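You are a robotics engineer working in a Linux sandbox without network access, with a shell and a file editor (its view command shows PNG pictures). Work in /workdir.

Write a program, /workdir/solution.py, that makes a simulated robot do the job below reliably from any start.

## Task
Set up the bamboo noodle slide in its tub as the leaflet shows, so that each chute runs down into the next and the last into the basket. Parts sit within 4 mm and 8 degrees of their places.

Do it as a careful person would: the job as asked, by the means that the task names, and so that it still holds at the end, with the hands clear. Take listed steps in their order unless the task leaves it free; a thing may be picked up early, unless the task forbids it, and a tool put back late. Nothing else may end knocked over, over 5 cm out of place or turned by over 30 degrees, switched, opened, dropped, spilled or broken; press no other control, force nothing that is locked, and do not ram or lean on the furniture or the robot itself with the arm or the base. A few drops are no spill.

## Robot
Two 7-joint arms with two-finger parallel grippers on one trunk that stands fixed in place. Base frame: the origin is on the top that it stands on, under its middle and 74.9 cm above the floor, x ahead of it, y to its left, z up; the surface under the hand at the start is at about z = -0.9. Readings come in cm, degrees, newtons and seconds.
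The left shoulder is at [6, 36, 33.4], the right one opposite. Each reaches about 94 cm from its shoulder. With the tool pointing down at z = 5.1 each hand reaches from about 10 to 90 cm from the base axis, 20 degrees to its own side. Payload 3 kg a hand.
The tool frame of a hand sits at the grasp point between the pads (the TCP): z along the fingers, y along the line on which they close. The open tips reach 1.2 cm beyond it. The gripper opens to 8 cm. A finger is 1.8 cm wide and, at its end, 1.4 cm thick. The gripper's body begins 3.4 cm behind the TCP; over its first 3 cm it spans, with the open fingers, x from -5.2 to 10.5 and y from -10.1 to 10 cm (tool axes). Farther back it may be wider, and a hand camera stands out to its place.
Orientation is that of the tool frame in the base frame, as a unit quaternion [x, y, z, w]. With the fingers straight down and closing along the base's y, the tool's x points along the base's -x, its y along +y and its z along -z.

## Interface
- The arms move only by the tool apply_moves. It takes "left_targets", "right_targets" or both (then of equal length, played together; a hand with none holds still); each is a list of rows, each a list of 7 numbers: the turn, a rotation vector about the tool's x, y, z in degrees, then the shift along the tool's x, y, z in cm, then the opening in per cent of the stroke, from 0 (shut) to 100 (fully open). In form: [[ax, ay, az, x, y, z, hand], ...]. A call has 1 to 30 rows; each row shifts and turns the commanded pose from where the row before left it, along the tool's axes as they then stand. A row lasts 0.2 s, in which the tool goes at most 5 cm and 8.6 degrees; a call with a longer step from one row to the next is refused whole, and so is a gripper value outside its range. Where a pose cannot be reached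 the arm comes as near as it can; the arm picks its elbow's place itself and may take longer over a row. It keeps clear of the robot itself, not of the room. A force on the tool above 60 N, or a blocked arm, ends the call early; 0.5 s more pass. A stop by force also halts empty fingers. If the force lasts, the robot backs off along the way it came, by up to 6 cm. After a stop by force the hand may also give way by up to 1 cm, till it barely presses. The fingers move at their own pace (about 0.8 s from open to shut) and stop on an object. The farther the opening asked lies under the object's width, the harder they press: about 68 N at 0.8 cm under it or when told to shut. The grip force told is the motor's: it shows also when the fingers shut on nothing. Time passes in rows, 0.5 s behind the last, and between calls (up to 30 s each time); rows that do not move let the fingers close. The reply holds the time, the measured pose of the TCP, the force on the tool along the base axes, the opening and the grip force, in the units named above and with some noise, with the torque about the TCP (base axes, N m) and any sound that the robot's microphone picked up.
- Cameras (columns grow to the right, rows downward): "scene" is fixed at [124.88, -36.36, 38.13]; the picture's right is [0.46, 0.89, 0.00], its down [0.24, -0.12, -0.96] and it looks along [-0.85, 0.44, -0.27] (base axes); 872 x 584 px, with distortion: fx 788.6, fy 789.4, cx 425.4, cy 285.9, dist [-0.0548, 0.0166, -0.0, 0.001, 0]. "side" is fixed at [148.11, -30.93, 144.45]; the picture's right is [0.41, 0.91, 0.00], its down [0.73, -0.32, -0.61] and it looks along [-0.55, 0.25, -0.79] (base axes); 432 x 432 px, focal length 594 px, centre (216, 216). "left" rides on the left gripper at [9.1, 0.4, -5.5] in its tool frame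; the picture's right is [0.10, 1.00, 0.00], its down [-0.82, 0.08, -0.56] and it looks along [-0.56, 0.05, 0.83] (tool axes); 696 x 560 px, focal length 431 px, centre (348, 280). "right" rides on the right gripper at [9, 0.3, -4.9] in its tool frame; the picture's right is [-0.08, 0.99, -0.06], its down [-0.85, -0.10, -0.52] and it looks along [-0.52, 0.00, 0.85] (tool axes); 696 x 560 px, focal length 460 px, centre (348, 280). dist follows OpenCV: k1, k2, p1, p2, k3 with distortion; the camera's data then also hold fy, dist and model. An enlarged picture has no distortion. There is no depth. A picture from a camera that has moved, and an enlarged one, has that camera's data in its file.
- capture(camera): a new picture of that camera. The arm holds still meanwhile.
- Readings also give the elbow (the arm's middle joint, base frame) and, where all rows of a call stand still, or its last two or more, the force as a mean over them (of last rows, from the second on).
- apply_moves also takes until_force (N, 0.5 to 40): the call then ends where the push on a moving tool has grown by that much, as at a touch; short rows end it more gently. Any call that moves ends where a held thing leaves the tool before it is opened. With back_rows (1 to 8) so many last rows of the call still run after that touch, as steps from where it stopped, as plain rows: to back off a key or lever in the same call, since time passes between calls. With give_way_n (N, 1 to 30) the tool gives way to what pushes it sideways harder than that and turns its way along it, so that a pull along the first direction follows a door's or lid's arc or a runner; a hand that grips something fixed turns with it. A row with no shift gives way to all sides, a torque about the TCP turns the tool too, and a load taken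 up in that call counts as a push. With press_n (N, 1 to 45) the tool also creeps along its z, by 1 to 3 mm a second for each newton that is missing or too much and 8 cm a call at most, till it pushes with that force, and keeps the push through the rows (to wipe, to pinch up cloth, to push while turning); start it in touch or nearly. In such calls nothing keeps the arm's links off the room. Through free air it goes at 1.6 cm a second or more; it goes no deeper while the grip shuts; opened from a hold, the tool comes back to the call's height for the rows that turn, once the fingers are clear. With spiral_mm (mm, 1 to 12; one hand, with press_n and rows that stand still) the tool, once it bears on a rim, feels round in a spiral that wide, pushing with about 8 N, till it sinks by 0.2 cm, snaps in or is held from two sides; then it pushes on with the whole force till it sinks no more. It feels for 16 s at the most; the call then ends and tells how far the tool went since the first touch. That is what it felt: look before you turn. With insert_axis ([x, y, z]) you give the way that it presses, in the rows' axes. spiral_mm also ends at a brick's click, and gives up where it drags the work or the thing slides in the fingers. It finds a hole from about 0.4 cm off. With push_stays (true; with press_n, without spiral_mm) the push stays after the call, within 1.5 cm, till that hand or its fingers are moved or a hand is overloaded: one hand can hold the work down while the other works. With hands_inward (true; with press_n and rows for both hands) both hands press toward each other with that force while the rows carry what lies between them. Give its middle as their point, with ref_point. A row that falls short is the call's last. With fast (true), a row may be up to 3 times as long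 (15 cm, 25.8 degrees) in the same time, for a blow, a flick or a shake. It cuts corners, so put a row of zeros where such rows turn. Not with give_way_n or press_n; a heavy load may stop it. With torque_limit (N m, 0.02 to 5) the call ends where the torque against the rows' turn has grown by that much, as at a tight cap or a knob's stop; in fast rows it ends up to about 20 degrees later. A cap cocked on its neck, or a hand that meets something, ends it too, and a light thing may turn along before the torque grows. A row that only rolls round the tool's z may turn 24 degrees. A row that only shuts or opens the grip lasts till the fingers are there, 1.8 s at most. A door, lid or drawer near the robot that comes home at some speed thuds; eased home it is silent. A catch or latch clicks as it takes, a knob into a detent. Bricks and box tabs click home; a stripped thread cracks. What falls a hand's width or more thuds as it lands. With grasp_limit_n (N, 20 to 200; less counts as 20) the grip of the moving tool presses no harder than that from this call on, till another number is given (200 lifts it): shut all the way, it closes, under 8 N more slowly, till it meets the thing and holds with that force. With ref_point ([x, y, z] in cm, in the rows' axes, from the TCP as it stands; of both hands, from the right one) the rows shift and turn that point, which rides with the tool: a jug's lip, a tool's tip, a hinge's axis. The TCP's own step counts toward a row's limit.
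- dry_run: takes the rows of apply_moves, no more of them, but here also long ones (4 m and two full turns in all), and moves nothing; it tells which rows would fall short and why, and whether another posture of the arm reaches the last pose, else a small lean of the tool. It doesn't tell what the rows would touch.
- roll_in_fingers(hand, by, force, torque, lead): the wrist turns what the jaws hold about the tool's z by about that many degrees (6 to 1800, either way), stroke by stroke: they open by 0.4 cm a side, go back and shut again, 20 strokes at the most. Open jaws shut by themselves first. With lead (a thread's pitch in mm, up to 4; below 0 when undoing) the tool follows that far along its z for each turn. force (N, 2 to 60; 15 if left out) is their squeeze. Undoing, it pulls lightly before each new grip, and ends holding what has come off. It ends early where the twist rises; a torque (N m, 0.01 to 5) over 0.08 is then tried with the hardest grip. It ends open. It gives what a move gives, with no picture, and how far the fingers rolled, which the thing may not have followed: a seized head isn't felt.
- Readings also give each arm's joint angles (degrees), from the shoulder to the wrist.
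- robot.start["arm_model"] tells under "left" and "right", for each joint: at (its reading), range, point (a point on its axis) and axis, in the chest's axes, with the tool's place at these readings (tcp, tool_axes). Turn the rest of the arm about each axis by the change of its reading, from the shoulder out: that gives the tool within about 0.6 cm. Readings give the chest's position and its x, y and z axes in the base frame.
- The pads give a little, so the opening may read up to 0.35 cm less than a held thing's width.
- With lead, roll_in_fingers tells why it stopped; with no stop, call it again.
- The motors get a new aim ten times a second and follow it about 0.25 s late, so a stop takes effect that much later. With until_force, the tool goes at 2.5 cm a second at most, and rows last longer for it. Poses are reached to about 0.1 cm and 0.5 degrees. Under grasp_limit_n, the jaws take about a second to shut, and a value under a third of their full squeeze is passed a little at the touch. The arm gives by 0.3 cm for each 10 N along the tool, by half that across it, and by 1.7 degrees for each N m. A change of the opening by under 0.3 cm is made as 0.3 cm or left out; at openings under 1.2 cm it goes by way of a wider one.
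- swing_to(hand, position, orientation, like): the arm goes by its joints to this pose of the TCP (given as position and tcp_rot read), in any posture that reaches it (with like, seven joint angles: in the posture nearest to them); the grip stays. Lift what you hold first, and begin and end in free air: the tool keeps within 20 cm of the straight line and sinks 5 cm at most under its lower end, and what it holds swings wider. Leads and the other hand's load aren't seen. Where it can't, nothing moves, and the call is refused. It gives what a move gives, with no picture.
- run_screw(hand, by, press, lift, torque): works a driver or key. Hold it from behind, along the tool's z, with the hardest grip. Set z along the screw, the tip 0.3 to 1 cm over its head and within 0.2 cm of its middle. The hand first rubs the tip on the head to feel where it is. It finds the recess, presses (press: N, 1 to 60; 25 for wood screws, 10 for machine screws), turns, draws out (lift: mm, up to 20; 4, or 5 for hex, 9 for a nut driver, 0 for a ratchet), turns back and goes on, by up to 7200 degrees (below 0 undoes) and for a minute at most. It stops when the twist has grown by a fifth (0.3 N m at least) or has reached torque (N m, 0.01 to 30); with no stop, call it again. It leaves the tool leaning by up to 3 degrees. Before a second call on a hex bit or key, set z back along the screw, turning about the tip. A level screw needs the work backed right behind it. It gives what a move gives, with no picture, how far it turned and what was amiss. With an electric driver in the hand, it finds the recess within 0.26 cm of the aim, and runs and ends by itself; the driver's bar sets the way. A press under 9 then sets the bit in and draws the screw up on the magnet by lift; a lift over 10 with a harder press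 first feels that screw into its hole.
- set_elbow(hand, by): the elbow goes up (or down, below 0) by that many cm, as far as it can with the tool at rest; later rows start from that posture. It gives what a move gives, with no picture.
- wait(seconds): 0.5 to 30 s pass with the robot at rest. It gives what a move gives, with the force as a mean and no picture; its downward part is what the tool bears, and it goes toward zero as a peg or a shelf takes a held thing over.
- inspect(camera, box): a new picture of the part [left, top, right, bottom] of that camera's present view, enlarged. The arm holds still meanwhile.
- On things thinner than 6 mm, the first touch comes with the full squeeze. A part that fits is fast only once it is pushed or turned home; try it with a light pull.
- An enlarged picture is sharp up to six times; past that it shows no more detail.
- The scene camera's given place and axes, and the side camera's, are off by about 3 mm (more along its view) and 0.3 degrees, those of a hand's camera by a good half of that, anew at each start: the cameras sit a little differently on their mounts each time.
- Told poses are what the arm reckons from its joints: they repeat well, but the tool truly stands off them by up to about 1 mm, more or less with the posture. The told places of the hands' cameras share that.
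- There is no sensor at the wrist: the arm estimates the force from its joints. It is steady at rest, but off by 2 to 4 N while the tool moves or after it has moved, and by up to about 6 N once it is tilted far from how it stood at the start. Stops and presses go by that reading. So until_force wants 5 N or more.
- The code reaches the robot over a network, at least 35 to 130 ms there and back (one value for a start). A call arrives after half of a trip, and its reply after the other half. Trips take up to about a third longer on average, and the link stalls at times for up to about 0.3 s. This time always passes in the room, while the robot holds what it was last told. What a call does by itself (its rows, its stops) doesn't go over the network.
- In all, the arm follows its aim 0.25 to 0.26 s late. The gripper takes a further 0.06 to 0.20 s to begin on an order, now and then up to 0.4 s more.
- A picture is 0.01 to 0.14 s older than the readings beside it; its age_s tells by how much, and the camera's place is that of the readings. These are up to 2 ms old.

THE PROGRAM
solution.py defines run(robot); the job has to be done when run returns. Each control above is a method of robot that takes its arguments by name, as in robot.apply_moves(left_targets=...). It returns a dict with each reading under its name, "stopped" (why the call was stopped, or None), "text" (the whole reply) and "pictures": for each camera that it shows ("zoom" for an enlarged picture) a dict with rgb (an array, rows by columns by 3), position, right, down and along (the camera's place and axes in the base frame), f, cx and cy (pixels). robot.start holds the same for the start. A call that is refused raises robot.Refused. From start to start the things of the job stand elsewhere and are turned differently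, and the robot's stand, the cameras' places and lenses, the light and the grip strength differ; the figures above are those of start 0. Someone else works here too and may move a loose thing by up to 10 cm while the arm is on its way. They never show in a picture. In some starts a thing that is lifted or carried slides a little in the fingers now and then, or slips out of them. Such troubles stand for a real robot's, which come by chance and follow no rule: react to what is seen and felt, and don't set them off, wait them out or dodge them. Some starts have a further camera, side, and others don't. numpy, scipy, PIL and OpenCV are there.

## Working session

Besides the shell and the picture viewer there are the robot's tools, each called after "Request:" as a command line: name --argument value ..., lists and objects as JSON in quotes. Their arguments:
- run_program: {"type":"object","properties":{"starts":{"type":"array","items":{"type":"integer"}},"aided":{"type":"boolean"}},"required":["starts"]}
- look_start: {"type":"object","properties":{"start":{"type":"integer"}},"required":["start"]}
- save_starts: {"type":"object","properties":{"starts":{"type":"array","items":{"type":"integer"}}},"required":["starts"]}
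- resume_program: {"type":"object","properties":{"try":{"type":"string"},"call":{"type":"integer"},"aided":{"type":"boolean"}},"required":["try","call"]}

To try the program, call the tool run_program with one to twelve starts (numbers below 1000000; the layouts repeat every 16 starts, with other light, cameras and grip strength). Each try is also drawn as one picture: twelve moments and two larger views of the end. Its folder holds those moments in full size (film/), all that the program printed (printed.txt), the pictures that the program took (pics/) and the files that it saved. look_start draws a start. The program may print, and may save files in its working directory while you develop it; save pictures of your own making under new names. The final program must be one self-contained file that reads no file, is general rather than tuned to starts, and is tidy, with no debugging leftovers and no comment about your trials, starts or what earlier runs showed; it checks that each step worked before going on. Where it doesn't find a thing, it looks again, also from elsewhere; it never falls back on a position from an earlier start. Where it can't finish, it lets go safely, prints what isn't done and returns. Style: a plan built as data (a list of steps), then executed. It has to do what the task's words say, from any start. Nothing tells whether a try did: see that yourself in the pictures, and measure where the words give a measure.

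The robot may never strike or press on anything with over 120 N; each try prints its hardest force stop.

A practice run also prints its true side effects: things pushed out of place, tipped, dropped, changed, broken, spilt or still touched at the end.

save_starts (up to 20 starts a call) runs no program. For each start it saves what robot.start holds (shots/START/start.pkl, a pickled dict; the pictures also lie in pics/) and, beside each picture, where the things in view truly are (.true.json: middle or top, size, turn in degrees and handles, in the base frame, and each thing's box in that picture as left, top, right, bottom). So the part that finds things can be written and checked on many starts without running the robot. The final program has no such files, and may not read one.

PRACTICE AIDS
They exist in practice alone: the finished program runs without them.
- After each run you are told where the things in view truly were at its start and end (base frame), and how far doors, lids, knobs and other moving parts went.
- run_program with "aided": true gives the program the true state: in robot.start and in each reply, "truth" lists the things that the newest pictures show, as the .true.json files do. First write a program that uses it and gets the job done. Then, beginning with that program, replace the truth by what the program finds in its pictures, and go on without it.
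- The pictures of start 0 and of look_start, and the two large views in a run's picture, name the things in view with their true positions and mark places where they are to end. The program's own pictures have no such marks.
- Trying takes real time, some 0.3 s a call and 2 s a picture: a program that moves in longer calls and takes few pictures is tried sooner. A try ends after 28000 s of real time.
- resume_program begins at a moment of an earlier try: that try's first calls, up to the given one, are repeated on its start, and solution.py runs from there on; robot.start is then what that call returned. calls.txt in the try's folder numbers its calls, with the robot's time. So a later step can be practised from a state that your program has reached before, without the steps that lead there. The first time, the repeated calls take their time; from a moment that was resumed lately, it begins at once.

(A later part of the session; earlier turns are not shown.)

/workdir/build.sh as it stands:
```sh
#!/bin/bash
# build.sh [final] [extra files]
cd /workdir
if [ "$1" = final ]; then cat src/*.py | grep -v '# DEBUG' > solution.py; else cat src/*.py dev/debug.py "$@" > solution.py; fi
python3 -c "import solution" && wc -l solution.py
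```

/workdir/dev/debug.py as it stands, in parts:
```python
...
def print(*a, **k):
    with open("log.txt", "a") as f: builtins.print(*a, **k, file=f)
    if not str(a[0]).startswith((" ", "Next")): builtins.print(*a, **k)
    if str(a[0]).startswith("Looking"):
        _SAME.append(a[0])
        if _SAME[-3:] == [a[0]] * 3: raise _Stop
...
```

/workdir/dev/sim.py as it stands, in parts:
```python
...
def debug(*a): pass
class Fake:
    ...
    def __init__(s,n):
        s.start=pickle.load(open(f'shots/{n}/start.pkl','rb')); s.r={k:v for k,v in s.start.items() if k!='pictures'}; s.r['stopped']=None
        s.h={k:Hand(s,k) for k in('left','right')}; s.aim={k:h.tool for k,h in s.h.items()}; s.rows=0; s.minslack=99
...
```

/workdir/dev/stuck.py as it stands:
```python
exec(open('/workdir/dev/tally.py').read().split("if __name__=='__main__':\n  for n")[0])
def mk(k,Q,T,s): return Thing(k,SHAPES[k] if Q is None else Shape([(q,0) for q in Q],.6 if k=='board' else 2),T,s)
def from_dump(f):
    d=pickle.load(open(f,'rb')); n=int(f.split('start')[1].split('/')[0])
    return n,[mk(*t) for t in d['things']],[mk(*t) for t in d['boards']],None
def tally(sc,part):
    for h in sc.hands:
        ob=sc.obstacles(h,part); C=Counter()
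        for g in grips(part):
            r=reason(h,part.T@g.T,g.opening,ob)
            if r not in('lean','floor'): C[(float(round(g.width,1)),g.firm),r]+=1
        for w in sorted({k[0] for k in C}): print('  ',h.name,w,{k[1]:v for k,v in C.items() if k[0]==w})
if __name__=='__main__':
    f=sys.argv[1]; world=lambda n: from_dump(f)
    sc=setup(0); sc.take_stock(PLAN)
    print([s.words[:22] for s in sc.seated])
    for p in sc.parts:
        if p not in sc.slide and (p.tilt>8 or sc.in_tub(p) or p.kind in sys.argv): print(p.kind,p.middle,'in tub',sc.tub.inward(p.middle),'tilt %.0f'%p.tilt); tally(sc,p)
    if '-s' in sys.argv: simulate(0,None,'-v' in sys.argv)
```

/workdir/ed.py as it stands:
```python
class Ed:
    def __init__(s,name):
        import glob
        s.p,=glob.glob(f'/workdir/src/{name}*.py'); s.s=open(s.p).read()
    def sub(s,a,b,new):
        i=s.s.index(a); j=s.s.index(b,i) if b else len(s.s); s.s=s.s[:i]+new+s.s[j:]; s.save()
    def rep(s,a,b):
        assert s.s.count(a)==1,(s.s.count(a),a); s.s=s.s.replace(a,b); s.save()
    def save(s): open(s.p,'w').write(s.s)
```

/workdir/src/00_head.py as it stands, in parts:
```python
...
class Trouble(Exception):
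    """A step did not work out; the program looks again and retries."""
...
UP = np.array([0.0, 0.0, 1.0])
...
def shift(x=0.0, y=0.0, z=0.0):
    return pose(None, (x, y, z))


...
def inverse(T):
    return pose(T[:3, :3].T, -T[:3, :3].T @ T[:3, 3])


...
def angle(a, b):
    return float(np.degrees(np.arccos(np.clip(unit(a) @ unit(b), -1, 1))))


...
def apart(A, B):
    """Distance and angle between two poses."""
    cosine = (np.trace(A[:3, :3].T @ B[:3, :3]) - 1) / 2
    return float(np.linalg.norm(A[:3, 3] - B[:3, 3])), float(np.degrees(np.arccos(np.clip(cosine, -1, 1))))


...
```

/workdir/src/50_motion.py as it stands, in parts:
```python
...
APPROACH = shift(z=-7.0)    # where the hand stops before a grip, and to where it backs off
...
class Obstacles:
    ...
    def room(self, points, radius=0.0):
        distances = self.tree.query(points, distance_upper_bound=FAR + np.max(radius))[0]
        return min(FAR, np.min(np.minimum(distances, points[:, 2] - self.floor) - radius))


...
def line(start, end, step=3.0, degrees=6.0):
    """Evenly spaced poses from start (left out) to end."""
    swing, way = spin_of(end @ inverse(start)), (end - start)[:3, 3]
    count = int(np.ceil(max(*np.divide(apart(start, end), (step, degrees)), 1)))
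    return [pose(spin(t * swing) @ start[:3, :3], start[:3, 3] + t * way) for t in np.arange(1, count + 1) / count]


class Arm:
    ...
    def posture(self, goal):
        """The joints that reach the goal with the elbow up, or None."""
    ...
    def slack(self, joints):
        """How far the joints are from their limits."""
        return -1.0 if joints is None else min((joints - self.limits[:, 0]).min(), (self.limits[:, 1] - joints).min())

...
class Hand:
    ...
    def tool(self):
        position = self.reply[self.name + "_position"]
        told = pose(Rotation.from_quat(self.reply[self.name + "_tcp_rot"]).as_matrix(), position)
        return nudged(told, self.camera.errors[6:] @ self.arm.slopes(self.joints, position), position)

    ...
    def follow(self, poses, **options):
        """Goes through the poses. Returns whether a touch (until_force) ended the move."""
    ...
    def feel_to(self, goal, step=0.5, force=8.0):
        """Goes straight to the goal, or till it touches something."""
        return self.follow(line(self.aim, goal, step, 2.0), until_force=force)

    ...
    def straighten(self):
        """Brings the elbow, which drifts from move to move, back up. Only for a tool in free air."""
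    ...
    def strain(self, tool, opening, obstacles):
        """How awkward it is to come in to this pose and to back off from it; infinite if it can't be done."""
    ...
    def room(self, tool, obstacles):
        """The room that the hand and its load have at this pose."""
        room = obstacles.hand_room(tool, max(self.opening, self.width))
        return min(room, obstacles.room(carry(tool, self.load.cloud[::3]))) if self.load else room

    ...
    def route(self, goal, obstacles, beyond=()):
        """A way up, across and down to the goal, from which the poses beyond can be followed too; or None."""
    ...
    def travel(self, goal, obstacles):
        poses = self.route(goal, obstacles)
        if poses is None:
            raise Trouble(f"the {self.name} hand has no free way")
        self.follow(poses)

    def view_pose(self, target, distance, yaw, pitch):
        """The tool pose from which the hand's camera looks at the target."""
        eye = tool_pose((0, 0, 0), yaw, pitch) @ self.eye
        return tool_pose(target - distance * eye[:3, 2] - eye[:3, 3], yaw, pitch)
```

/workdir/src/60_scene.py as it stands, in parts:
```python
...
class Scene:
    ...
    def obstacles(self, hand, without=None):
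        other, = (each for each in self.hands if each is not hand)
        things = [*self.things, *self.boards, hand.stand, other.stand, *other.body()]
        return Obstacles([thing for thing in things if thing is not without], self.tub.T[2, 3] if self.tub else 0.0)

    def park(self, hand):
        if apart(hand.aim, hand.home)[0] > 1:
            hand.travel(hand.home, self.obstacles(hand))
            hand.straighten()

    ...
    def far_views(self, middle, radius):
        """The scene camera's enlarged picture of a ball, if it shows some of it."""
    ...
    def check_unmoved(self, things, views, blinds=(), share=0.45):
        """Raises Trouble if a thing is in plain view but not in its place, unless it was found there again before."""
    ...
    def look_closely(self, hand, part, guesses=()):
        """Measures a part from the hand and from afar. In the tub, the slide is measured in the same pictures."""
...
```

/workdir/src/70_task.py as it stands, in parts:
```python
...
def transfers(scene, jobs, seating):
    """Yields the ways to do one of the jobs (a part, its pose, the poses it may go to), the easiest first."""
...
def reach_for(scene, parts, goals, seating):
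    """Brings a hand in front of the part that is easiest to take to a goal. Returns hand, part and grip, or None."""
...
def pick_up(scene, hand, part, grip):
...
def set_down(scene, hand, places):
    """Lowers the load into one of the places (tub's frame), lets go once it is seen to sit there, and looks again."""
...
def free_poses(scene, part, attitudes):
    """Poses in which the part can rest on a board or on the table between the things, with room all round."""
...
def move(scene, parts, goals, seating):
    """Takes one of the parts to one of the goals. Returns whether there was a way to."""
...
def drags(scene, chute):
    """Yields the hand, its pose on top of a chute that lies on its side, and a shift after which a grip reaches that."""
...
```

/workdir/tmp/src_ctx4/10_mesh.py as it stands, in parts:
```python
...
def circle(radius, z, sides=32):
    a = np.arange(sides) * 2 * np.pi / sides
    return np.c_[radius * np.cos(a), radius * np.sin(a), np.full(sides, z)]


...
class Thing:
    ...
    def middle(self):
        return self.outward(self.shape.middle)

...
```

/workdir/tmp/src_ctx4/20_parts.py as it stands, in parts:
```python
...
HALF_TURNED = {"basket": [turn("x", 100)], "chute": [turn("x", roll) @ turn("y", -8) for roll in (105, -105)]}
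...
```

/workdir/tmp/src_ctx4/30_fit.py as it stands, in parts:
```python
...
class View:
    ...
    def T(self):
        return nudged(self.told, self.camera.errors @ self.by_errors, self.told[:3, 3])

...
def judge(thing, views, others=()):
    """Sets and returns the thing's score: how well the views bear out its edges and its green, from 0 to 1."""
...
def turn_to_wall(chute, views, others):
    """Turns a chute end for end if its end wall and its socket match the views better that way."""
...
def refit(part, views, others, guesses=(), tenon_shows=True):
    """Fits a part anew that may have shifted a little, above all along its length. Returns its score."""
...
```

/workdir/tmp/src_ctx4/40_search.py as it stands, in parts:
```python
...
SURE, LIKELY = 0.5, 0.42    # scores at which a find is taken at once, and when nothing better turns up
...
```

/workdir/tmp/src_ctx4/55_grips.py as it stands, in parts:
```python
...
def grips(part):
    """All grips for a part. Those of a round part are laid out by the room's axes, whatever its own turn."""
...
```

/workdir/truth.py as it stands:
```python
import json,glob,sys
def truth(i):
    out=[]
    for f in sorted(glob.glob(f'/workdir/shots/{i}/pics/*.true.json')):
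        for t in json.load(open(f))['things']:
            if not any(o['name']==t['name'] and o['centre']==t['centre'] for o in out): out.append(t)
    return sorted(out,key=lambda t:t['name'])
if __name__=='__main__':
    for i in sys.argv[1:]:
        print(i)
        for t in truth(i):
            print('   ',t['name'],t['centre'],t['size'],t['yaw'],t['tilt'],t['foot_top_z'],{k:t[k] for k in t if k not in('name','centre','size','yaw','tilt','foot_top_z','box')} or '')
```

```bash
cd /workdir && cat > tmp/e2.py <<'EOF'
import sys; sys.path.insert(0,'/workdir')
from ed import Ed
e=Ed('50')
e.rep("self.limits[3, 0] = 30.0 ","self.limits[3, 0] = 42.0 ")
e.rep("for T in line(tool, tool @ APPROACH, 2.4)))","for T in [HOVER @ tool, *line(tool, tool @ APPROACH, 2.4)]))")
e.rep('''and to where it backs off
''','''and to where it backs off
HOVER = shift(z=2.2)        # where it stops over the place for its load
''')
e.rep('''        for slant in (0 * UP, outward, -outward, np.cross(UP, outward), np.cross(outward, UP)):''',
'''        backward = foot[:3, 2] * [1, 1, 0] / min(foot[2, 2], -0.6)
        for slant in (0 * UP, backward, outward, -outward, np.cross(UP, outward), np.cross(outward, UP)):''')
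e.sub('''    def travel(self, goal, obstacles):''','''    def view_pose(''','''    def travel(self, goal, obstacles):
        """Goes to the goal. If there is no way from here, the hand first edges to where it is less cramped."""
        def ease(tool):
            return 10 * min(self.room(tool, obstacles), 2) + min(self.arm.slack(self.arm.posture(tool)), 12) + tool[2, 3]

        for _ in range(4):
            if poses := self.route(goal, obstacles):
                self.follow(poses)
                return
            print("      cramped", self.joints)  # DEBUG
            self.feel_to(max((shift(*way) @ self.aim for way in (5 * UP, *circle(4, 3, 8))), key=ease))
            if self.aim[2, 3] > 28:
                self.straighten()
        raise Trouble(f"the {self.name} hand has no free way")

''')
e=Ed('60')
e.rep('''        score = refit(part, views, self.things, guesses, tenon_shows=not hand.load)
        debug("close", self, views, [part] + [t for t in self.slide if t is not part])  # DEBUG
        if score < LIKELY:''','''        refit(part, views, self.things, guesses, tenon_shows=not hand.load)
        if part.kind == "chute" and part.tilt > 8 and not hand.load:
            turn_to_wall(part, views, [thing for thing in self.things if thing is not part])
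        debug("close", self, views, [part] + [t for t in self.slide if t is not part])  # DEBUG
        if judge(part, views, self.things) < LIKELY:''')
e=Ed('70')
e.rep("HOVER = shift(z=2.2)\n","")
e.sub('''def reach_for(''','''def pick_up(''','''def reach_for(scene, hand, part, tool, onward=()):
    """Brings the hand in front of this pose at the part and looks at both closely. Returns whether there was a way."""
    poses = hand.route(tool @ APPROACH, scene.obstacles(hand), [*line(tool @ APPROACH, tool), *onward])
    if poses:
        hand.follow(poses)
        views = scene.look_closely(hand, part)
        scene.check_unmoved(scene.things, views[:1] + scene.far_views(scene.tub.middle, 55))
    return bool(poses)


''')
e.sub('''def move(''','''def drags(''','''def move(scene, parts, goals, seating):
    """Takes the easiest of the parts to one of the goals. Returns whether there was a way to try it."""
    places = [inverse(scene.tub.T) @ goal for goal in goals]
    for way in itertools.islice(transfers(scene, [(part, part.T, goals) for part in parts if goals], seating), 25):
        hand, part = way.hand, way.part
        planned, hand.opening = part.T @ way.grip.T, way.grip.opening
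        print("   reach", hand.name, part.kind, part.middle.round(1), "cost %.1f" % way.cost, "grip", way.number, way.grip.T[:3, 3].round(1), "lean %.0f" % angle(planned[:3, 2], -UP), "open %.1f" % way.grip.opening, "" if seating else "STOPOVER")  # DEBUG
        if reach_for(scene, hand, part, planned):
            grip = grips(part)[way.number]
            change = np.max(np.divide(apart(part.T @ grip.T, planned), (2.5, 15.0)))
            if change < 0.2 or change < 1 and hand.strain(part.T @ grip.T, grip.opening, scene.obstacles(hand, part)) < np.inf:
                pick_up(scene, hand, part, grip)
                set_down(scene, hand, places)
            else: print("   jumps: replanning", change)  # DEBUG
            scene.park(hand)
            return True
        print("   no route", hand.name, way.number, round(way.cost, 1))  # DEBUG
    return False


''')
e.sub('''        if poses := hand.route(tool @ APPROACH, scene.obstacles(hand), line(tool @ APPROACH, tool) + line''','''            if apart(part.T, before)[0] > 1:''','''        if reach_for(scene, hand, part, tool, line(tool, change @ tool)):
            print("   drag reach", hand.name, part.middle.round(1), "cost 0 by", change[:3, 3].round(1), "lean %.0f" % angle(tool[:3, 2], -UP))  # DEBUG
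''')
e.rep('''        hand.opening = 0
''','''        before, hand.opening = part.T, 0
''')
e.rep('''    yield free_poses(scene, part, HALF_TURNED.get(part.kind, []))
''','''    yield free_poses(scene, part, HALF_TURNED.get(part.kind, []))
    yield free_poses(scene, part, [part.T])
''')
e.rep('''upright, else lying so that it can be stood up."""''','''upright, else as near to that as can be."""''')
e.rep("if room(hand.aim) < 2 or dropped and hand.aim[2, 3] < 28:","if room(hand.aim) < 2 or hand.aim[2, 3] < (28 if dropped else 8):")
EOF
python3 tmp/e2.py; export OMP_NUM_THREADS=1 OPENBLAS_NUM_THREADS=1 && ( (python3 dev/sim.py 0 1 2 3 4 5 6 7; python3 dev/stuck.py runs/015_start39/s027.pkl -s -v;  python3 dev/stuck.py runs/015_start50/s013.pkl -s ) > tmp/a.txt 2>&1 & (python3 dev/sim.py 8 9 10 11 12 13 14 15; python3 dev/stuck.py runs/015_start40/s031.pkl -s )> tmp/b.txt 2>&1; wait);  grep -v "^   left (\|^   right (" tmp/a.txt tmp/b.txt -h | cut -c1-160; ls dev
```

```text
0 OK 9 rows 1090 slack 13 cpu 12 noroute 0 trouble 0 r:b3.8 l:t3.6 r:m3.4 r:s3.9 r:c6.1 l:c7.0 l:c5.7
1 OK 9 rows 1114 slack 18 cpu 11 noroute 0 trouble 0 r:b3.4 l:t3.3 l:m3.3 r:s4.1 r:c5.1 l:c4.8 l:c3.5
2 OK 9 rows 1044 slack 13 cpu 10 noroute 0 trouble 0 r:b3.4 l:t3.1 l:m3.3 r:s4.4 l:c4.2 l:c3.2 l:c6.9
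3 OK 9 rows 1082 slack 11 cpu 12 noroute 0 trouble 0 r:b3.7 l:t3.4 l:m3.5 r:s4.3 l:c4.3 r:c4.9 l:c5.9
4 OK 9 rows 1037 slack 13 cpu 11 noroute 1 trouble 0 l:b3.7 l:t3.5 l:m3.4 l:s4.5 l:c4.6 l:c3.9 l:c5.2 l:c5.5
5 OK 9 rows 1064 slack 8 cpu 10 noroute 0 trouble 0 r:b3.5 l:t3.3 r:m3.5 l:s4.2 l:c4.5 l:c4.4 r:c4.9
6 OK 9 rows 1113 slack 15 cpu 9 noroute 0 trouble 0 r:b3.7 l:t3.3 l:m3.4 r:s4.6 l:c3.8 l:c4.0 r:c6.6
7 OK 9 rows 1046 slack 13 cpu 10 noroute 0 trouble 0 r:b3.6 l:t3.3 l:m3.3 r:s4.1 l:c3.9 l:c3.8 l:c4.4
['basket into the ring', 'tall post onto its peg', 'medium post onto its p', 'short post onto its pe', 'chute onto the short p', 'chute onto the medium ']
chute [36.62 30.27  1.66] in tub [11.27 17.43  2.15] tilt 166
0 OK 9 rows 782 slack 13 cpu 25 noroute 0 trouble 0 r:c6.8 r:c6.8 r:c6.9 r:c10.1 r:c3.3
Next: chute onto the tall post, running into the middle chute.
   reach right chute [36.6 30.3  1.7] cost 6.8 grip 560 [0.  0.  0.2] lean 8 open 4.3 STOPOVER
   carry strain 3.2 rows 53 top 28
Next: chute onto the tall post, running into the middle chute.
   reach right chute [ 52.3 -16.7   2.3] cost 6.8 grip 572 [ 0.   0.3 -0. ] lean 40 open 4.3 STOPOVER
   carry strain 2.5 rows 39 top 16
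Next: chute onto the tall post, running into the middle chute.
   reach right chute [ 53.9 -13.8   2.8] cost 6.9 grip 588 [0.  0.8 0.3] lean 15 open 4.3 STOPOVER
   carry strain 2.8 rows 18 top 11
Next: chute onto the tall post, running into the middle chute.
   reach right chute [ 54.5 -13.1   2.1] cost 10.1 grip 528 [-8.3  0.   5.5] lean 42 open 2.0 STOPOVER
   carry strain 2.6 rows 33 top 12
Next: chute onto the tall post, running into the middle chute.
   reach right chute [ 54.1 -16.    3.1] cost 3.3 grip 0 [-2.   0.   4.4] lean 8 open 6.6 
   carry strain 3.2 rows 31 top 29
The slide is set up.
Traceback (most recent call last):
  File "/workdir/dev/stuck.py", line 15, in <module>
    sc=setup(0); sc.take_stock(PLAN)
  File "<string>", line 18, in setup
  File "<string>", line 12, in __init__
FileNotFoundError: [Errno 2] No such file or directory: 'shots/50/start.pkl'
8 OK 9 rows 1081 slack 18 cpu 9 noroute 0 trouble 0 r:b3.7 l:t3.4 r:m3.5 r:s4.1 r:c5.2 l:c3.4 r:c4.2
9 OK 9 rows 1055 slack 5 cpu 11 noroute 0 trouble 0 r:b3.1 l:t3.5 l:m3.2 r:s4.8 l:c4.0 l:c3.9 l:c4.1
10 OK 9 rows 1049 slack 13 cpu 9 noroute 0 trouble 0 r:b3.2 l:t3.3 r:m3.8 r:s4.3 l:c4.2 l:c4.1 l:c3.2
11 OK 9 rows 1063 slack 22 cpu 11 noroute 0 trouble 0 r:b3.6 r:t3.2 l:m3.3 l:s4.6 l:c5.6 l:c5.8 l:c4.1
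12 OK 9 rows 979 slack 7 cpu 9 noroute 0 trouble 0 l:b3.8 r:t3.0 r:m3.4 r:s4.2 l:c4.7 l:c4.3 l:c6.8
13 OK 9 rows 1395 slack 5 cpu 21 noroute 0 trouble 0 r:b3.5 l:t3.7 r:m3.6 r:s4.0 l:c3.8 l:c4.6 l:c13.4 l:c10.9 r:c3.2
14 OK 9 rows 1547 slack 12 cpu 27 noroute 0 trouble 0 r:b3.2 r:t3.3 l:m3.3 r:s3.7 l:c3.9 l:c3.3 l:c7.4 r:c8.3 r:c9.8 r:c3.1
15 OK 9 rows 1139 slack 7 cpu 13 noroute 0 trouble 0 r:b3.6 l:t3.2 r:m3.5 r:s7.0 r:s3.8 l:c6.3 l:c6.6 l:c3.6
['basket into the ring', 'tall post onto its peg', 'medium post onto its p', 'short post onto its pe', 'chute onto the short p', 'chute onto the medium ']
chute [ 65.25 -34.08   2.5 ] in tub [-40.84  -1.52   2.67] tilt 72
0 OK 9 rows 535 slack 6 cpu 9 noroute 0 trouble 0 r:c11.2 r:c15.2 r:c3.2
base0.py
basket.py
basket2.py
debug.py
dims.json
dims.py
dims_fit.json
kin0.py
lr.py
mkresume.py
resume.py
sim.py
stress.py
stuck.py
survey_run.py
t3.py
t_boards.py
t_cal.py
t_hand.py
t_perview.py
t_perview2.py
t_perview3.py
t_resurvey.py
t_search.py
t_search2.py
tally.py
why.py
```

```bash
cd /workdir && sed -i "s|s.start=pickle.load(open(f'shots/{n}/start.pkl','rb'))|s.start=pickle.load(open(f'shots/{n if os.path.exists(f\"shots/{n}\") else n%16}/start.pkl','rb'))|" dev/sim.py && ./build.sh dev/stress.py
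```

```text
1756 solution.py
```

Request:
run_program --starts '[39,49,51,52,53,54,55,56,57,58,61,62]'

```text
start 39: the program ran to its end; ended at 1135 s after 517 calls; force stops 0; side effects: none; picture: runs/017_start39/film.png
truly, at the start (base frame, cm): noodle tub middle [50.8, 14.0, 1.1], turned 74.0 degrees; catch basket middle [57.6, -9.4, 2.3], turned 85.0 degrees; short bamboo post middle [49.5, -24.1, 3.5], turned -165.0 degrees; bamboo chute middle [64.7, 36.8, 3.2], turned -62.0 degrees; medium bamboo post middle [41.2, -18.4, 6.5], turned 115.0 degrees; bamboo chute middle [52.2, 41.3, 3.2], turned -100.0 degrees; tall bamboo post middle [45.2, -6.0, 9.5], turned -157.0 degrees; bamboo chute middle [40.4, 43.2, 2.4], turned 85.0 degrees; bamboo post board middle [53.3, -16.2, -0.2], turned 91.0 degrees; chute board middle [54.5, 41.1, 0.2], turned 68.0 degrees
truly, at the end (base frame, cm): noodle tub middle [50.8, 14.0, 1.1], turned 74.0 degrees; catch basket middle [54.6, 4.7, 2.8], turned -37.0 degrees; short bamboo post middle [58.4, 14.1, 3.9], turned -106.0 degrees; bamboo chute middle [58.5, 14.2, 8.9], turned -106.0 degrees; medium bamboo post middle [50.9, 22.1, 7.0], turned -15.0 degrees; bamboo chute middle [50.7, 22.1, 14.9], turned -13.0 degrees; tall bamboo post middle [42.9, 14.6, 10.0], turned 164.0 degrees; bamboo chute middle [33.1, 28.3, 1.4], turned 100.0 degrees; chute board middle [54.5, 41.1, 0.2], turned 67.0 degrees; white paper panel middle [43.1, 49.2, -32.8], turned 91.0 degrees; lamp panel board middle [34.6, 56.4, -39.3], turned 91.0 degrees; mill bedstone middle [36.4, 30.9, -38.2], turned 91.0 degrees; noodle slide leaflet middle [20.2, 8.3, 12.7], turned 87.0 degrees
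Looking again: TEST DROP in row 18.
Looking again: TEST DROP in row 27.
Looking again: TEST DROP in row 19.
Looking again: the left hand fell short of its aim.
Looking again: the left hand fell short of its aim.
Looking again: the left hand fell short of its aim.
GAVE UP

start 49: the program ran to its end; ended at 1307 s after 664 calls; force stops 0; side effects: none; picture: runs/017_start49/film.png
truly, at the start (base frame, cm): noodle tub middle [50.4, 5.3, 1.4], turned 72.0 degrees; catch basket middle [60.0, -26.8, 2.6], turned -63.0 degrees; short bamboo post middle [52.1, -30.8, 3.7], turned -127.0 degrees; bamboo chute middle [66.9, 31.5, 3.5], turned -123.0 degrees; medium bamboo post middle [45.7, -16.0, 6.5], turned 98.0 degrees; bamboo chute middle [60.4, 35.7, 3.5], turned -123.0 degrees; tall bamboo post middle [38.8, -25.1, 9.2], turned -90.0 degrees; bamboo chute middle [36.0, 32.6, 2.7], turned -4.0 degrees; bamboo post board middle [49.2, -23.3, 0.3], turned 69.0 degrees; noodle slide leaflet middle [22.7, 4.5, 13.2], turned 78.0 degrees; chute board middle [60.3, 35.6, 0.7], turned 57.0 degrees
truly, at the end (base frame, cm): noodle tub middle [50.3, 5.3, 1.4], turned 72.0 degrees; catch basket middle [53.5, -3.3, 3.0], turned 58.0 degrees; short bamboo post middle [57.4, 5.2, 4.1], turned 72.0 degrees; bamboo chute middle [50.6, 12.8, 14.2], turned -19.0 degrees; medium bamboo post middle [50.7, 12.8, 6.9], turned 73.0 degrees; bamboo chute middle [43.1, 6.1, 19.8], turned 72.0 degrees; tall bamboo post middle [43.1, 6.2, 9.6], turned -110.0 degrees; bamboo chute middle [57.4, 5.3, 8.6], turned -108.0 degrees
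Looking again: TEST DROP in row 20.
Looking again: TEST DROP in row 3.
Looking again: stopped in row 8 (left hand): the held thing left the tool; the commanded pose is now the measured one.
Looking again: stopped in row 15 (left hand): the held thing left the tool; the commanded pose is now the measured one.
Looking again: stopped in row 6 (left hand): the held thing left the tool; the commanded pose is now the measured one.
The slide is set up.

start 51: the program ran to its end; ended at 903 s after 485 calls; force stops 0; side effects: none; picture: runs/017_start51/film.png
truly, at the start (base frame, cm): noodle tub middle [47.7, 17.2, 0.6], turned 99.0 degrees; catch basket middle [46.5, -17.1, 1.8], turned -120.0 degrees; short bamboo post middle [57.7, -20.5, 2.9], turned -145.0 degrees; bamboo chute middle [46.6, 51.2, 2.7], turned 120.0 degrees; medium bamboo post middle [39.2, -1.3, 5.8], turned 5.0 degrees; bamboo chute middle [38.5, 45.4, 2.7], turned -67.0 degrees; tall bamboo post middle [47.1, -3.7, 8.6], turned 63.0 degrees; bamboo chute middle [30.5, 39.7, 2.7], turned -75.0 degrees; bamboo post board middle [50.1, -11.4, -0.6], turned 81.0 degrees; chute board middle [38.5, 45.4, -0.2], turned 113.0 degrees
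truly, at the end (base frame, cm): noodle tub middle [47.7, 17.2, 0.6], turned 99.0 degrees; catch basket middle [54.8, 10.7, 2.2], turned 103.0 degrees; short bamboo post middle [54.2, 20.3, 3.3], turned 9.0 degrees; bamboo chute middle [54.2, 20.4, 8.0], turned -81.0 degrees; medium bamboo post middle [44.5, 24.1, 6.2], turned -81.0 degrees; bamboo chute middle [44.4, 24.1, 13.7], turned 9.0 degrees; tall bamboo post middle [40.7, 14.5, 9.0], turned 99.0 degrees; bamboo chute middle [40.7, 14.5, 19.4], turned 99.0 degrees; chute board middle [38.5, 45.4, -0.2], turned 113.0 degrees
Looking again: TEST DROP in row 10.
Looking again: TEST DROP in row 16.
The slide is set up.

start 52: the program ran to its end; ended at 1224 s after 616 calls; force stops 0; side effects: none; picture: runs/017_start52/film.png
truly, at the start (base frame, cm): noodle tub middle [50.3, 16.0, 0.9], turned 87.0 degrees; catch basket middle [61.2, -8.1, 2.1], turned 50.0 degrees; short bamboo post middle [50.5, -20.3, 3.1], turned 180.0 degrees; bamboo chute middle [60.2, 42.0, 2.9], turned 84.0 degrees; medium bamboo post middle [44.3, -12.5, 6.0], turned -38.0 degrees; bamboo chute middle [52.3, 43.9, 2.9], turned -102.0 degrees; tall bamboo post middle [42.7, -17.4, 8.8], turned -113.0 degrees; bamboo chute middle [35.3, 41.5, 2.2], turned -16.0 degrees; bamboo post board middle [51.7, -13.9, -0.3], turned 87.0 degrees; noodle slide leaflet middle [22.2, 8.1, 12.6], turned 96.0 degrees; chute board middle [52.3, 43.8, 0.1], turned 78.0 degrees
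truly, at the end (base frame, cm): noodle tub middle [50.3, 15.9, 0.9], turned 88.0 degrees; catch basket middle [55.8, 8.3, 2.5], turned 78.0 degrees; short bamboo post middle [57.2, 17.6, 3.6], turned 177.0 degrees; bamboo chute middle [43.0, 14.6, 19.4], turned 88.0 degrees; medium bamboo post middle [48.6, 23.2, 6.4], turned 177.0 degrees; bamboo chute middle [48.5, 23.2, 13.8], turned -3.0 degrees; tall bamboo post middle [43.0, 14.7, 9.2], turned -94.0 degrees; bamboo chute middle [57.2, 17.8, 8.2], turned -93.0 degrees
Looking again: TEST DROP in row 12.
Looking again: stopped in row 5 (left hand): the held thing left the tool; the commanded pose is now the measured one.
Looking again: TEST DROP in row 18.
Looking again: stopped in row 9 (left hand): the held thing left the tool; the commanded pose is now the measured one.
Looking again: TEST DROP in row 13.
Looking again: the short post is no longer where it was.
The slide is set up.

start 53: the program ran to its end; ended at 740 s after 393 calls; force stops 0; side effects: none; picture: runs/017_start53/film.png
truly, at the start (base frame, cm): noodle tub middle [49.3, 12.1, 0.9], turned 29.0 degrees; catch basket middle [61.6, -14.2, 2.1], turned 157.0 degrees; short bamboo post middle [41.2, -24.7, 3.2], turned 100.0 degrees; bamboo chute middle [52.6, 42.7, 2.9], turned -79.0 degrees; medium bamboo post middle [50.0, -10.1, 6.0], turned 60.0 degrees; bamboo chute middle [44.6, 39.0, 2.9], turned 97.0 degrees; tall bamboo post middle [44.1, -7.9, 8.9], turned 107.0 degrees; bamboo chute middle [34.3, 39.4, 2.9], turned -66.0 degrees; bamboo post board middle [52.9, -17.0, -0.3], turned 85.0 degrees; chute board middle [44.5, 41.1, 0.1], turned 101.0 degrees
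truly, at the end (base frame, cm): noodle tub middle [49.3, 12.1, 0.9], turned 29.0 degrees; catch basket middle [45.7, 3.4, 2.5], turned -143.0 degrees; short bamboo post middle [54.4, 7.2, 3.6], turned 29.0 degrees; bamboo chute middle [54.5, 7.2, 8.3], turned -151.0 degrees; medium bamboo post middle [54.7, 17.5, 6.4], turned -150.0 degrees; bamboo chute middle [54.7, 17.6, 13.9], turned -61.0 degrees; tall bamboo post middle [44.4, 17.8, 9.3], turned 119.0 degrees; bamboo chute middle [44.3, 17.7, 19.6], turned 29.0 degrees
Looking again: TEST DROP in row 25.
Looking again: TEST DROP in row 9.
The slide is set up.

start 54: the program ran to its end; ended at 1371 s after 678 calls; force stops 0; side effects: none; picture: runs/017_start54/film.png
truly, at the start (base frame, cm): noodle tub middle [49.6, 13.6, 0.8], turned 91.0 degrees; catch basket middle [65.0, -14.8, 2.0], turned 35.0 degrees; short bamboo post middle [45.5, -28.3, 3.1], turned -123.0 degrees; bamboo chute middle [60.4, 41.9, 2.8], turned 92.0 degrees; medium bamboo post middle [43.9, -12.7, 6.0], turned 141.0 degrees; bamboo chute middle [49.5, 41.7, 2.8], turned -93.0 degrees; tall bamboo post middle [50.6, -10.5, 8.9], turned 77.0 degrees; bamboo chute middle [22.8, 39.4, 2.1], turned 159.0 degrees; bamboo post board middle [55.2, -17.8, -0.4], turned 102.0 degrees; chute board middle [51.8, 42.4, -0.1], turned 88.0 degrees; noodle slide leaflet middle [19.4, 5.6, 12.4], turned 101.0 degrees
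truly, at the end (base frame, cm): noodle tub middle [49.7, 13.5, 0.8], turned 91.0 degrees; catch basket middle [55.8, 6.0, 2.4], turned -164.0 degrees; short bamboo post middle [56.6, 15.8, 3.5], turned -89.0 degrees; bamboo chute middle [56.6, 15.9, 8.3], turned -88.0 degrees; medium bamboo post middle [47.4, 21.0, 6.4], turned 1.0 degrees; bamboo chute middle [47.3, 21.0, 14.1], turned 3.0 degrees; tall bamboo post middle [42.2, 11.8, 9.3], turned 92.0 degrees; bamboo chute middle [42.2, 11.7, 19.9], turned 91.0 degrees
Looking again: TEST DROP in row 27.
Looking again: there is no free way for the basket.
The basket is let down where it is: there is no free way for the basket.
Looking again: TEST DROP in row 18.
Looking again: its part is out of sight or out of reach.
Looking again: TEST DROP in row 20.
The slide is set up.

start 55: the program ran to its end; ended at 1780 s after 806 calls; force stops 0; side effects: slide middle chute on the floor; picture: runs/017_start55/film.png
truly, at the start (base frame, cm): noodle tub middle [50.8, 14.0, 1.1], turned 74.0 degrees; catch basket middle [57.6, -9.4, 2.3], turned 85.0 degrees; short bamboo post middle [49.5, -24.1, 3.5], turned -165.0 degrees; bamboo chute middle [64.7, 36.8, 3.2], turned -62.0 degrees; medium bamboo post middle [41.2, -18.4, 6.5], turned 115.0 degrees; bamboo chute middle [52.2, 41.3, 3.2], turned -100.0 degrees; tall bamboo post middle [45.2, -6.0, 9.5], turned -157.0 degrees; bamboo chute middle [40.4, 43.2, 2.4], turned 85.0 degrees; bamboo post board middle [53.3, -16.2, -0.2], turned 91.0 degrees; chute board middle [54.5, 41.1, 0.2], turned 68.0 degrees
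truly, at the end (base frame, cm): noodle tub middle [50.9, 13.9, 1.1], turned 74.0 degrees; catch basket middle [54.6, 4.5, 2.8], turned -39.0 degrees; short bamboo post middle [58.5, 14.0, 3.9], turned 164.0 degrees; bamboo chute middle [58.5, 14.1, 8.9], turned -106.0 degrees; medium bamboo post middle [51.0, 22.0, 7.0], turned -16.0 degrees; bamboo chute middle [98.3, 40.8, -72.6], turned 57.0 degrees; tall bamboo post middle [42.9, 14.6, 10.0], turned -16.0 degrees; bamboo chute middle [50.9, 22.0, 14.9], turned -16.0 degrees
Looking again: TEST DROP in row 15.
Looking again: there is no free way for the tall post.
The tall post is let down where it is: there is no free way for the tall post.
Looking again: the short post is not where it should be.
Looking again: TEST DROP in row 22.
Looking again: TEST DROP in row 26.
Looking again: its part is out of sight or out of reach.
Looking again: its part is out of sight or out of reach.
Looking again: its part is out of sight or out of reach.
GAVE UP

start 56: the program ran to its end; ended at 2053 s after 932 calls; force stops 0; side effects: slide basket is still touched; picture: runs/017_start56/film.png
truly, at the start (base frame, cm): noodle tub middle [49.2, 1.2, 1.5], turned 112.0 degrees; catch basket middle [65.9, -23.0, 2.7], turned 23.0 degrees; short bamboo post middle [49.8, -39.5, 3.7], turned 8.0 degrees; bamboo chute middle [54.9, 34.2, 3.5], turned 120.0 degrees; medium bamboo post middle [50.4, -22.6, 6.5], turned 84.0 degrees; bamboo chute middle [45.3, 29.2, 3.5], turned 124.0 degrees; tall bamboo post middle [42.7, -26.5, 9.2], turned -61.0 degrees; bamboo chute middle [34.0, 27.4, 3.5], turned -158.0 degrees; bamboo post board middle [57.3, -27.6, 0.4], turned 121.0 degrees; noodle slide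 leaflet middle [22.3, -0.7, 13.3], turned 95.0 degrees
truly, at the end (base frame, cm): noodle tub middle [49.1, 1.2, 1.5], turned 112.0 degrees; catch basket middle [56.8, -2.9, 5.7], turned -69.0 degrees; short bamboo post middle [49.8, -39.5, 3.7], turned 8.0 degrees; bamboo chute middle [54.9, 34.2, 3.5], turned 120.0 degrees; medium bamboo post middle [50.4, -22.6, 6.5], turned 84.0 degrees; bamboo chute middle [45.3, 29.2, 3.5], turned 124.0 degrees; tall bamboo post middle [42.7, -26.5, 9.2], turned -61.0 degrees; bamboo chute middle [34.0, 27.4, 3.5], turned -158.0 degrees; bamboo post board middle [57.3, -27.6, 0.4], turned 121.0 degrees; noodle slide leaflet middle [22.3, -0.7, 13.3], turned 95.0 degrees; chute board middle [47.6, 29.8, 0.8], turned 122.0 degrees
Looking again: the tub and the leaflet are not to be seen.
Looking again: the tub is no longer where it was.
Looking again: the tall post is no longer where it was.
Looking again: the medium post is no longer where it was.
Looking again: the chute is no longer where it was.
Looking again: the short post is no longer where it was.
Looking again: the chute is no longer where it was.
Looking again: the basket is not where it should be.
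Looking again: the basket is not where it should be.
Looking again: the chute is no longer where it was.
Looking again: the basket is not where it should be.
Looking again: the basket is not where it should be.
Looking again: the basket is not where it should be.
GAVE UP

start 57: the program ran to its end; ended at 850 s after 365 calls; force stops 0; side effects: none; picture: runs/017_start57/film.png
truly, at the start (base frame, cm): noodle tub middle [49.2, -2.7, 1.5], turned 79.0 degrees; catch basket middle [54.2, -27.4, 2.7], turned -115.0 degrees; short bamboo post middle [41.6, -39.4, 3.9], turned -166.0 degrees; bamboo chute middle [66.7, 28.8, 3.7], turned 82.0 degrees; medium bamboo post middle [38.8, -19.2, 7.1], turned 135.0 degrees; bamboo chute middle [56.5, 24.3, 3.7], turned 90.0 degrees; tall bamboo post middle [35.6, -31.4, 10.2], turned -139.0 degrees; bamboo chute middle [46.8, 29.7, 3.7], turned -138.0 degrees; bamboo post board middle [46.5, -30.9, 0.2], turned 78.0 degrees; noodle slide leaflet middle [20.4, -4.5, 13.0], turned 74.0 degrees; chute board middle [56.5, 24.5, 0.5], turned 79.0 degrees
truly, at the end (base frame, cm): noodle tub middle [49.2, -2.7, 1.5], turned 79.0 degrees; catch basket middle [53.9, -11.7, 3.7], turned -52.0 degrees; short bamboo post middle [41.6, -39.4, 3.9], turned -166.0 degrees; bamboo chute middle [66.7, 28.8, 3.7], turned 82.0 degrees; medium bamboo post middle [38.8, -19.2, 7.1], turned 135.0 degrees; bamboo chute middle [56.5, 24.3, 3.7], turned 90.0 degrees; tall bamboo post middle [35.6, -31.4, 10.2], turned -139.0 degrees; bamboo chute middle [46.8, 29.7, 3.7], turned -138.0 degrees; bamboo post board middle [46.5, -30.9, 0.2], turned 78.0 degrees; noodle slide leaflet middle [20.4, -4.5, 13.0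], turned 74.0 degrees; chute board middle [56.5, 24.5, 0.5], turned 79.0 degrees
Looking again: the short post is no longer where it was.
Looking again: the tub is no longer where it was.
Looking again: the chute is no longer where it was.
Looking again: the chute is no longer where it was.
Looking again: the chute is no longer where it was.
GAVE UP

start 58: the program ran to its end; ended at 447 s after 204 calls; force stops 0; side effects: none; picture: runs/017_start58/film.png
truly, at the start (base frame, cm): noodle tub middle [49.1, -4.2, 1.1], turned 87.0 degrees; catch basket middle [55.8, -26.7, 2.4], turned 95.0 degrees; short bamboo post middle [45.7, -39.6, 3.5], turned 167.0 degrees; bamboo chute middle [64.4, 28.7, 3.3], turned 83.0 degrees; medium bamboo post middle [45.9, -31.9, 6.4], turned -156.0 degrees; bamboo chute middle [57.3, 22.8, 3.3], turned 93.0 degrees; tall bamboo post middle [34.3, -29.6, 9.3], turned 10.0 degrees; bamboo chute middle [46.0, 27.1, 3.3], turned 86.0 degrees; bamboo post board middle [46.4, -32.4, 0.0], turned 88.0 degrees; chute board middle [57.3, 22.9, 0.4], turned 93.0 degrees; noodle slide leaflet middle [23.3, 6.2, 12.8], turned 80.0 degrees
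truly, at the end (base frame, cm): noodle tub middle [49.1, -4.2, 1.1], turned 87.0 degrees; catch basket middle [58.2, -22.3, 3.5], turned 118.0 degrees; short bamboo post middle [45.7, -39.6, 3.5], turned 167.0 degrees; bamboo chute middle [64.4, 28.7, 3.3], turned 83.0 degrees; medium bamboo post middle [45.9, -31.9, 6.4], turned -156.0 degrees; bamboo chute middle [57.3, 22.8, 3.3], turned 93.0 degrees; tall bamboo post middle [34.3, -29.6, 9.3], turned 10.0 degrees; bamboo chute middle [46.0, 27.1, 3.3], turned 86.0 degrees
Looking again: TEST DROP in row 11.
Looking again: its part is out of sight or out of reach.
Looking again: its part is out of sight or out of reach.
Looking again: its part is out of sight or out of reach.
GAVE UP

start 61: the program ran to its end; ended at 1087 s after 556 calls; force stops 0; side effects: none; picture: runs/017_start61/film.png
truly, at the start (base frame, cm): noodle tub middle [43.0, 15.4, 0.8], turned 108.0 degrees; catch basket middle [57.5, -8.5, 2.0], turned -23.0 degrees; short bamboo post middle [59.2, -16.8, 3.2], turned -86.0 degrees; bamboo chute middle [52.6, 44.5, 3.0], turned 79.0 degrees; medium bamboo post middle [37.6, -8.5, 6.1], turned 150.0 degrees; bamboo chute middle [39.0, 47.4, 3.0], turned 92.0 degrees; tall bamboo post middle [37.7, -15.1, 9.0], turned 84.0 degrees; bamboo chute middle [23.6, 46.4, 1.2], turned 130.0 degrees; chute board middle [40.7, 45.7, 0.0], turned 99.0 degrees; bamboo post board middle [48.4, -11.9, -0.4], turned 103.0 degrees; noodle slide leaflet middle [17.8, 4.5, 12.5], turned 105.0 degrees
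truly, at the end (base frame, cm): noodle tub middle [43.0, 15.4, 0.8], turned 107.0 degrees; catch basket middle [51.2, 9.9, 2.5], turned 35.0 degrees; short bamboo post middle [49.1, 19.5, 3.6], turned 17.0 degrees; bamboo chute middle [49.1, 19.6, 8.4], turned -72.0 degrees; medium bamboo post middle [38.7, 22.0, 6.6], turned -163.0 degrees; bamboo chute middle [38.5, 22.0, 14.3], turned 17.0 degrees; tall bamboo post middle [36.2, 11.7, 9.5], turned 107.0 degrees; bamboo chute middle [36.2, 11.6, 20.2], turned 108.0 degrees; chute board middle [40.7, 45.7, 0.0], turned 99.0 degrees
Looking again: TEST DROP in row 4.
Looking again: TEST DROP in row 4.
Looking again: stopped in row 6 (left hand): the held thing left the tool; the commanded pose is now the measured one.
The slide is set up.

start 62: the program ran to its end; ended at 2211 s after 1067 calls; force stops 0; side effects: none; picture: runs/017_start62/film.png
truly, at the start (base frame, cm): noodle tub middle [50.3, 1.4, 1.5], turned 83.0 degrees; catch basket middle [57.5, -20.1, 2.7], turned 34.0 degrees; short bamboo post middle [61.4, -38.5, 3.9], turned 71.0 degrees; bamboo chute middle [63.4, 35.3, 3.7], turned 78.0 degrees; medium bamboo post middle [43.5, -23.3, 6.9], turned -100.0 degrees; bamboo chute middle [53.6, 33.6, 3.7], turned 104.0 degrees; tall bamboo post middle [48.0, -32.5, 10.0], turned 159.0 degrees; bamboo chute middle [36.6, 31.9, 1.8], turned 100.0 degrees; bamboo post board middle [53.2, -27.4, 0.2], turned 79.0 degrees; noodle slide leaflet middle [21.6, 3.4, 13.1], turned 98.0 degrees
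truly, at the end (base frame, cm): noodle tub middle [50.3, 1.3, 1.5], turned 83.0 degrees; catch basket middle [55.5, -7.4, 3.2], turned 96.0 degrees; short bamboo post middle [57.9, 2.6, 4.4], turned 83.0 degrees; bamboo chute middle [57.9, 2.7, 9.3], turned -97.0 degrees; medium bamboo post middle [49.1, 9.4, 7.4], turned -8.0 degrees; bamboo chute middle [52.0, -23.7, 2.6], turned 142.0 degrees; tall bamboo post middle [42.3, 0.7, 10.4], turned -98.0 degrees; bamboo chute middle [57.8, -52.4, 1.8], turned 24.0 degrees
Looking again: TEST DROP in row 3.
Looking again: TEST DROP in row 26.
Looking again: TEST DROP in row 6.
Looking again: stopped in row 8 (right hand): the held thing left the tool; the commanded pose is now the measured one.
Looking again: stopped in row 10 (left hand): the held thing left the tool; the commanded pose is now the measured one.
Looking again: stopped in row 7 (left hand): the held thing left the tool; the commanded pose is now the measured one.
Looking again: there is no free way for the chute.
The chute is let down where it is: there is no free way for the chute.
Looking again: stopped in row 5 (left hand): the held thing left the tool; the commanded pose is now the measured one.
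Looking again: stopped in row 21 (right hand): the held thing left the tool; the commanded pose is now the measured one.
Looking again: the left hand fell short of its aim.
Not done: chute onto the medium post, running into the low chute; chute onto the tall post, running into the middle chute
```

```bash
cd /workdir && head -30 runs/017_start56/log.txt | cut -c1-220; head -24 runs/017_start57/log.txt | cut -c1-220; python3 - <<'EOF'
import cv2,numpy as np,glob
fs=['runs/017_start56/d001_survey.jpg',sorted(glob.glob('runs/017_start56/d*moved.jpg'))[0],'runs/017_start57/d001_survey.jpg',sorted(glob.glob('runs/017_start57/d*moved.jpg'))[0]]
I=[cv2.imread(f) for f in fs]
cv2.imwrite('tmp/m.jpg',np.vstack([cv2.resize(i,(1400,int(i.shape[0]*1400/i.shape[1])),interpolation=cv2.INTER_AREA) for i in I]))
EOF
cat > vs.py <<'EOF'
import cv2,numpy as np,sys
W=int(sys.argv[1]); I=[cv2.imread(f) for f in sys.argv[2:]]
cv2.imwrite('/workdir/tmp/m.jpg',np.vstack([cv2.resize(i,(W,int(i.shape[0]*W/i.shape[1])),interpolation=cv2.INTER_AREA) for i in I]))
EOF
```

```text
Looking again: the tub and the leaflet are not to be seen.
      [1 survey t=360 cpu=194] tub 0.82 [49.29  1.23  1.46] yaw 112.2 tilt 0.0
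         leaflet 0.61 [24.39 -0.51 13.29] yaw 4.9 tilt 0.0
         tall 0.61 [ 42.83 -26.46   9.19] yaw 27.2 tilt 0.1
         chute 0.59 [54.95 34.29  3.57] yaw 120.5 tilt 0.6
         chute 0.58 [45.36 29.26  3.55] yaw 123.8 tilt 0.1
         medium 0.57 [ 50.45 -22.59   6.43] yaw -6.5 tilt 0.1
         basket 0.55 [ 65.99 -22.97   2.57] yaw -0.2 tilt 1.1
         short 0.51 [ 49.87 -39.44   3.67] yaw 9.0 tilt 0.4
         chute 0.49 [34.11 27.39  3.56] yaw -157.7 tilt 0.1
Next: basket into the ring.
   reach right basket [ 66.  -23.    2.6] cost 3.7 grip 64 [2.5 3.  3.1] lean 19 open 2.2 
      [2 close t=398 cpu=195] basket 0.54 [ 65.81 -23.67   1.78] yaw -0.2 tilt 1.7 | tub 0.82 [49.29  1.23  1.46] yaw 112.2 tilt 0.0
      unmoved tub 0.19      [3 moved t=398 cpu=196] tub 0.19 [49.43  1.1   1.47] yaw 111.9 tilt 0.0
Looking again: the tub is no longer where it was.
      [4 survey t=486 cpu=331] tub 0.82 [49.29  1.23  1.45] yaw 112.2 tilt 0.0
         leaflet 0.64 [24.41 -0.5  13.26] yaw 4.9 tilt 0.0
         chute 0.59 [45.36 29.27  3.54] yaw 123.9 tilt 0.4
         chute 0.58 [54.96 34.29  3.56] yaw 120.6 tilt 0.7
         tall 0.57 [ 42.83 -26.46   9.2 ] yaw 28.7 tilt 0.1
         medium 0.57 [ 50.45 -22.59   6.42] yaw -7.6 tilt 0.2
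         basket 0.53 [ 66.01 -22.98   2.56] yaw 2.4 tilt 1.2
         chute 0.55 [15.56 -9.33  3.18] yaw -67.9 tilt 78.2
         short 0.50 [ 49.88 -39.45   3.65] yaw 98.9 tilt 0.9
Next: basket into the ring.
   reach right basket [ 66.  -23.    2.6] cost 3.7 grip 66 [2.7 2.9 3.1] lean 20 open 2.2 
      [5 close t=524 cpu=333] basket 0.48 [ 65.94 -22.98   2.63] yaw 2.4 tilt 0.3 | tub 0.82 [49.29  1.23  1.45] yaw 112.2 tilt 0.0
      unmoved leaflet 0.47      unmoved tall 0.15      [6 moved t=524 cpu=333] tall 0.15 [ 42.7  -26.36   9.39] yaw 31.8 tilt 4.7
Looking again: the tall post is no longer where it was.
      [7 survey t=611 cpu=445] tub 0.82 [49.3   1.22  1.46] yaw 112.2 tilt 0.0
      [1 survey t=174 cpu=65] tub 0.84 [49.13 -2.65  1.46] yaw 79.0 tilt 0.0
         leaflet 0.57 [22.3  -5.1  13.24] yaw -16.2 tilt 0.0
         tall 0.73 [ 35.52 -31.41  10.15] yaw 40.3 tilt 0.1
         basket 0.67 [ 54.12 -27.43   2.64] yaw 0.0 tilt 0.2
         medium 0.73 [ 38.7  -19.18   7.05] yaw 46.1 tilt 0.1
         chute 0.66 [56.42 24.31  3.63] yaw 89.6 tilt 0.4
         chute 0.63 [66.59 28.73  3.6 ] yaw 82.4 tilt 0.2
         short 0.60 [ 41.51 -39.44   3.93] yaw 14.6 tilt 0.3
         chute 0.56 [46.71 29.69  3.64] yaw -138.5 tilt 0.2
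Next: basket into the ring.
   reach right basket [ 54.1 -27.4   2.6] cost 3.2 grip 54 [ 4.4 -0.8  3.5] lean 20 open 2.2 
      [2 close t=210 cpu=66] basket 0.53 [ 54.2  -27.49   2.67] yaw 0.0 tilt 0.2 | tub 0.84 [49.13 -2.65  1.46] yaw 79.0 tilt 0.0
      unmoved leaflet 0.38      unmoved tall 0.48      unmoved basket 0.52      unmoved medium 0.38      unmoved short 0.17      [3 moved t=210 cpu=66] short 0.17 [ 41.49 -39.33   3.87] yaw -0.2 tilt 6.6
Looking again: the short post is no longer where it was.
      [4 survey t=295 cpu=185] tub 0.84 [49.13 -2.67  1.46] yaw 79.0 tilt 0.0
         leaflet 0.69 [22.32 -5.11 13.23] yaw -16.1 tilt 0.0
         tall 0.70 [ 35.54 -31.43  10.15] yaw 40.0 tilt 0.1
         chute 0.69 [56.41 24.29  3.67] yaw 89.6 tilt 0.4
         medium 0.68 [ 38.7  -19.19   7.06] yaw 45.6 tilt 0.1
         basket 0.65 [ 54.14 -27.44   2.66] yaw 1.0 tilt 0.2
         chute 0.63 [66.58 28.72  3.61] yaw 82.4 tilt 0.2
         short 0.53 [ 41.52 -39.44   3.95] yaw 14.5 tilt 0.6
      cramped [-26.4  37.2  16.7  44.6  -7.8 124.2   5.4]
      [5 survey t=389 cpu=228] tub 0.84 [49.13 -2.66  1.46] yaw 79.0 tilt 0.0
```

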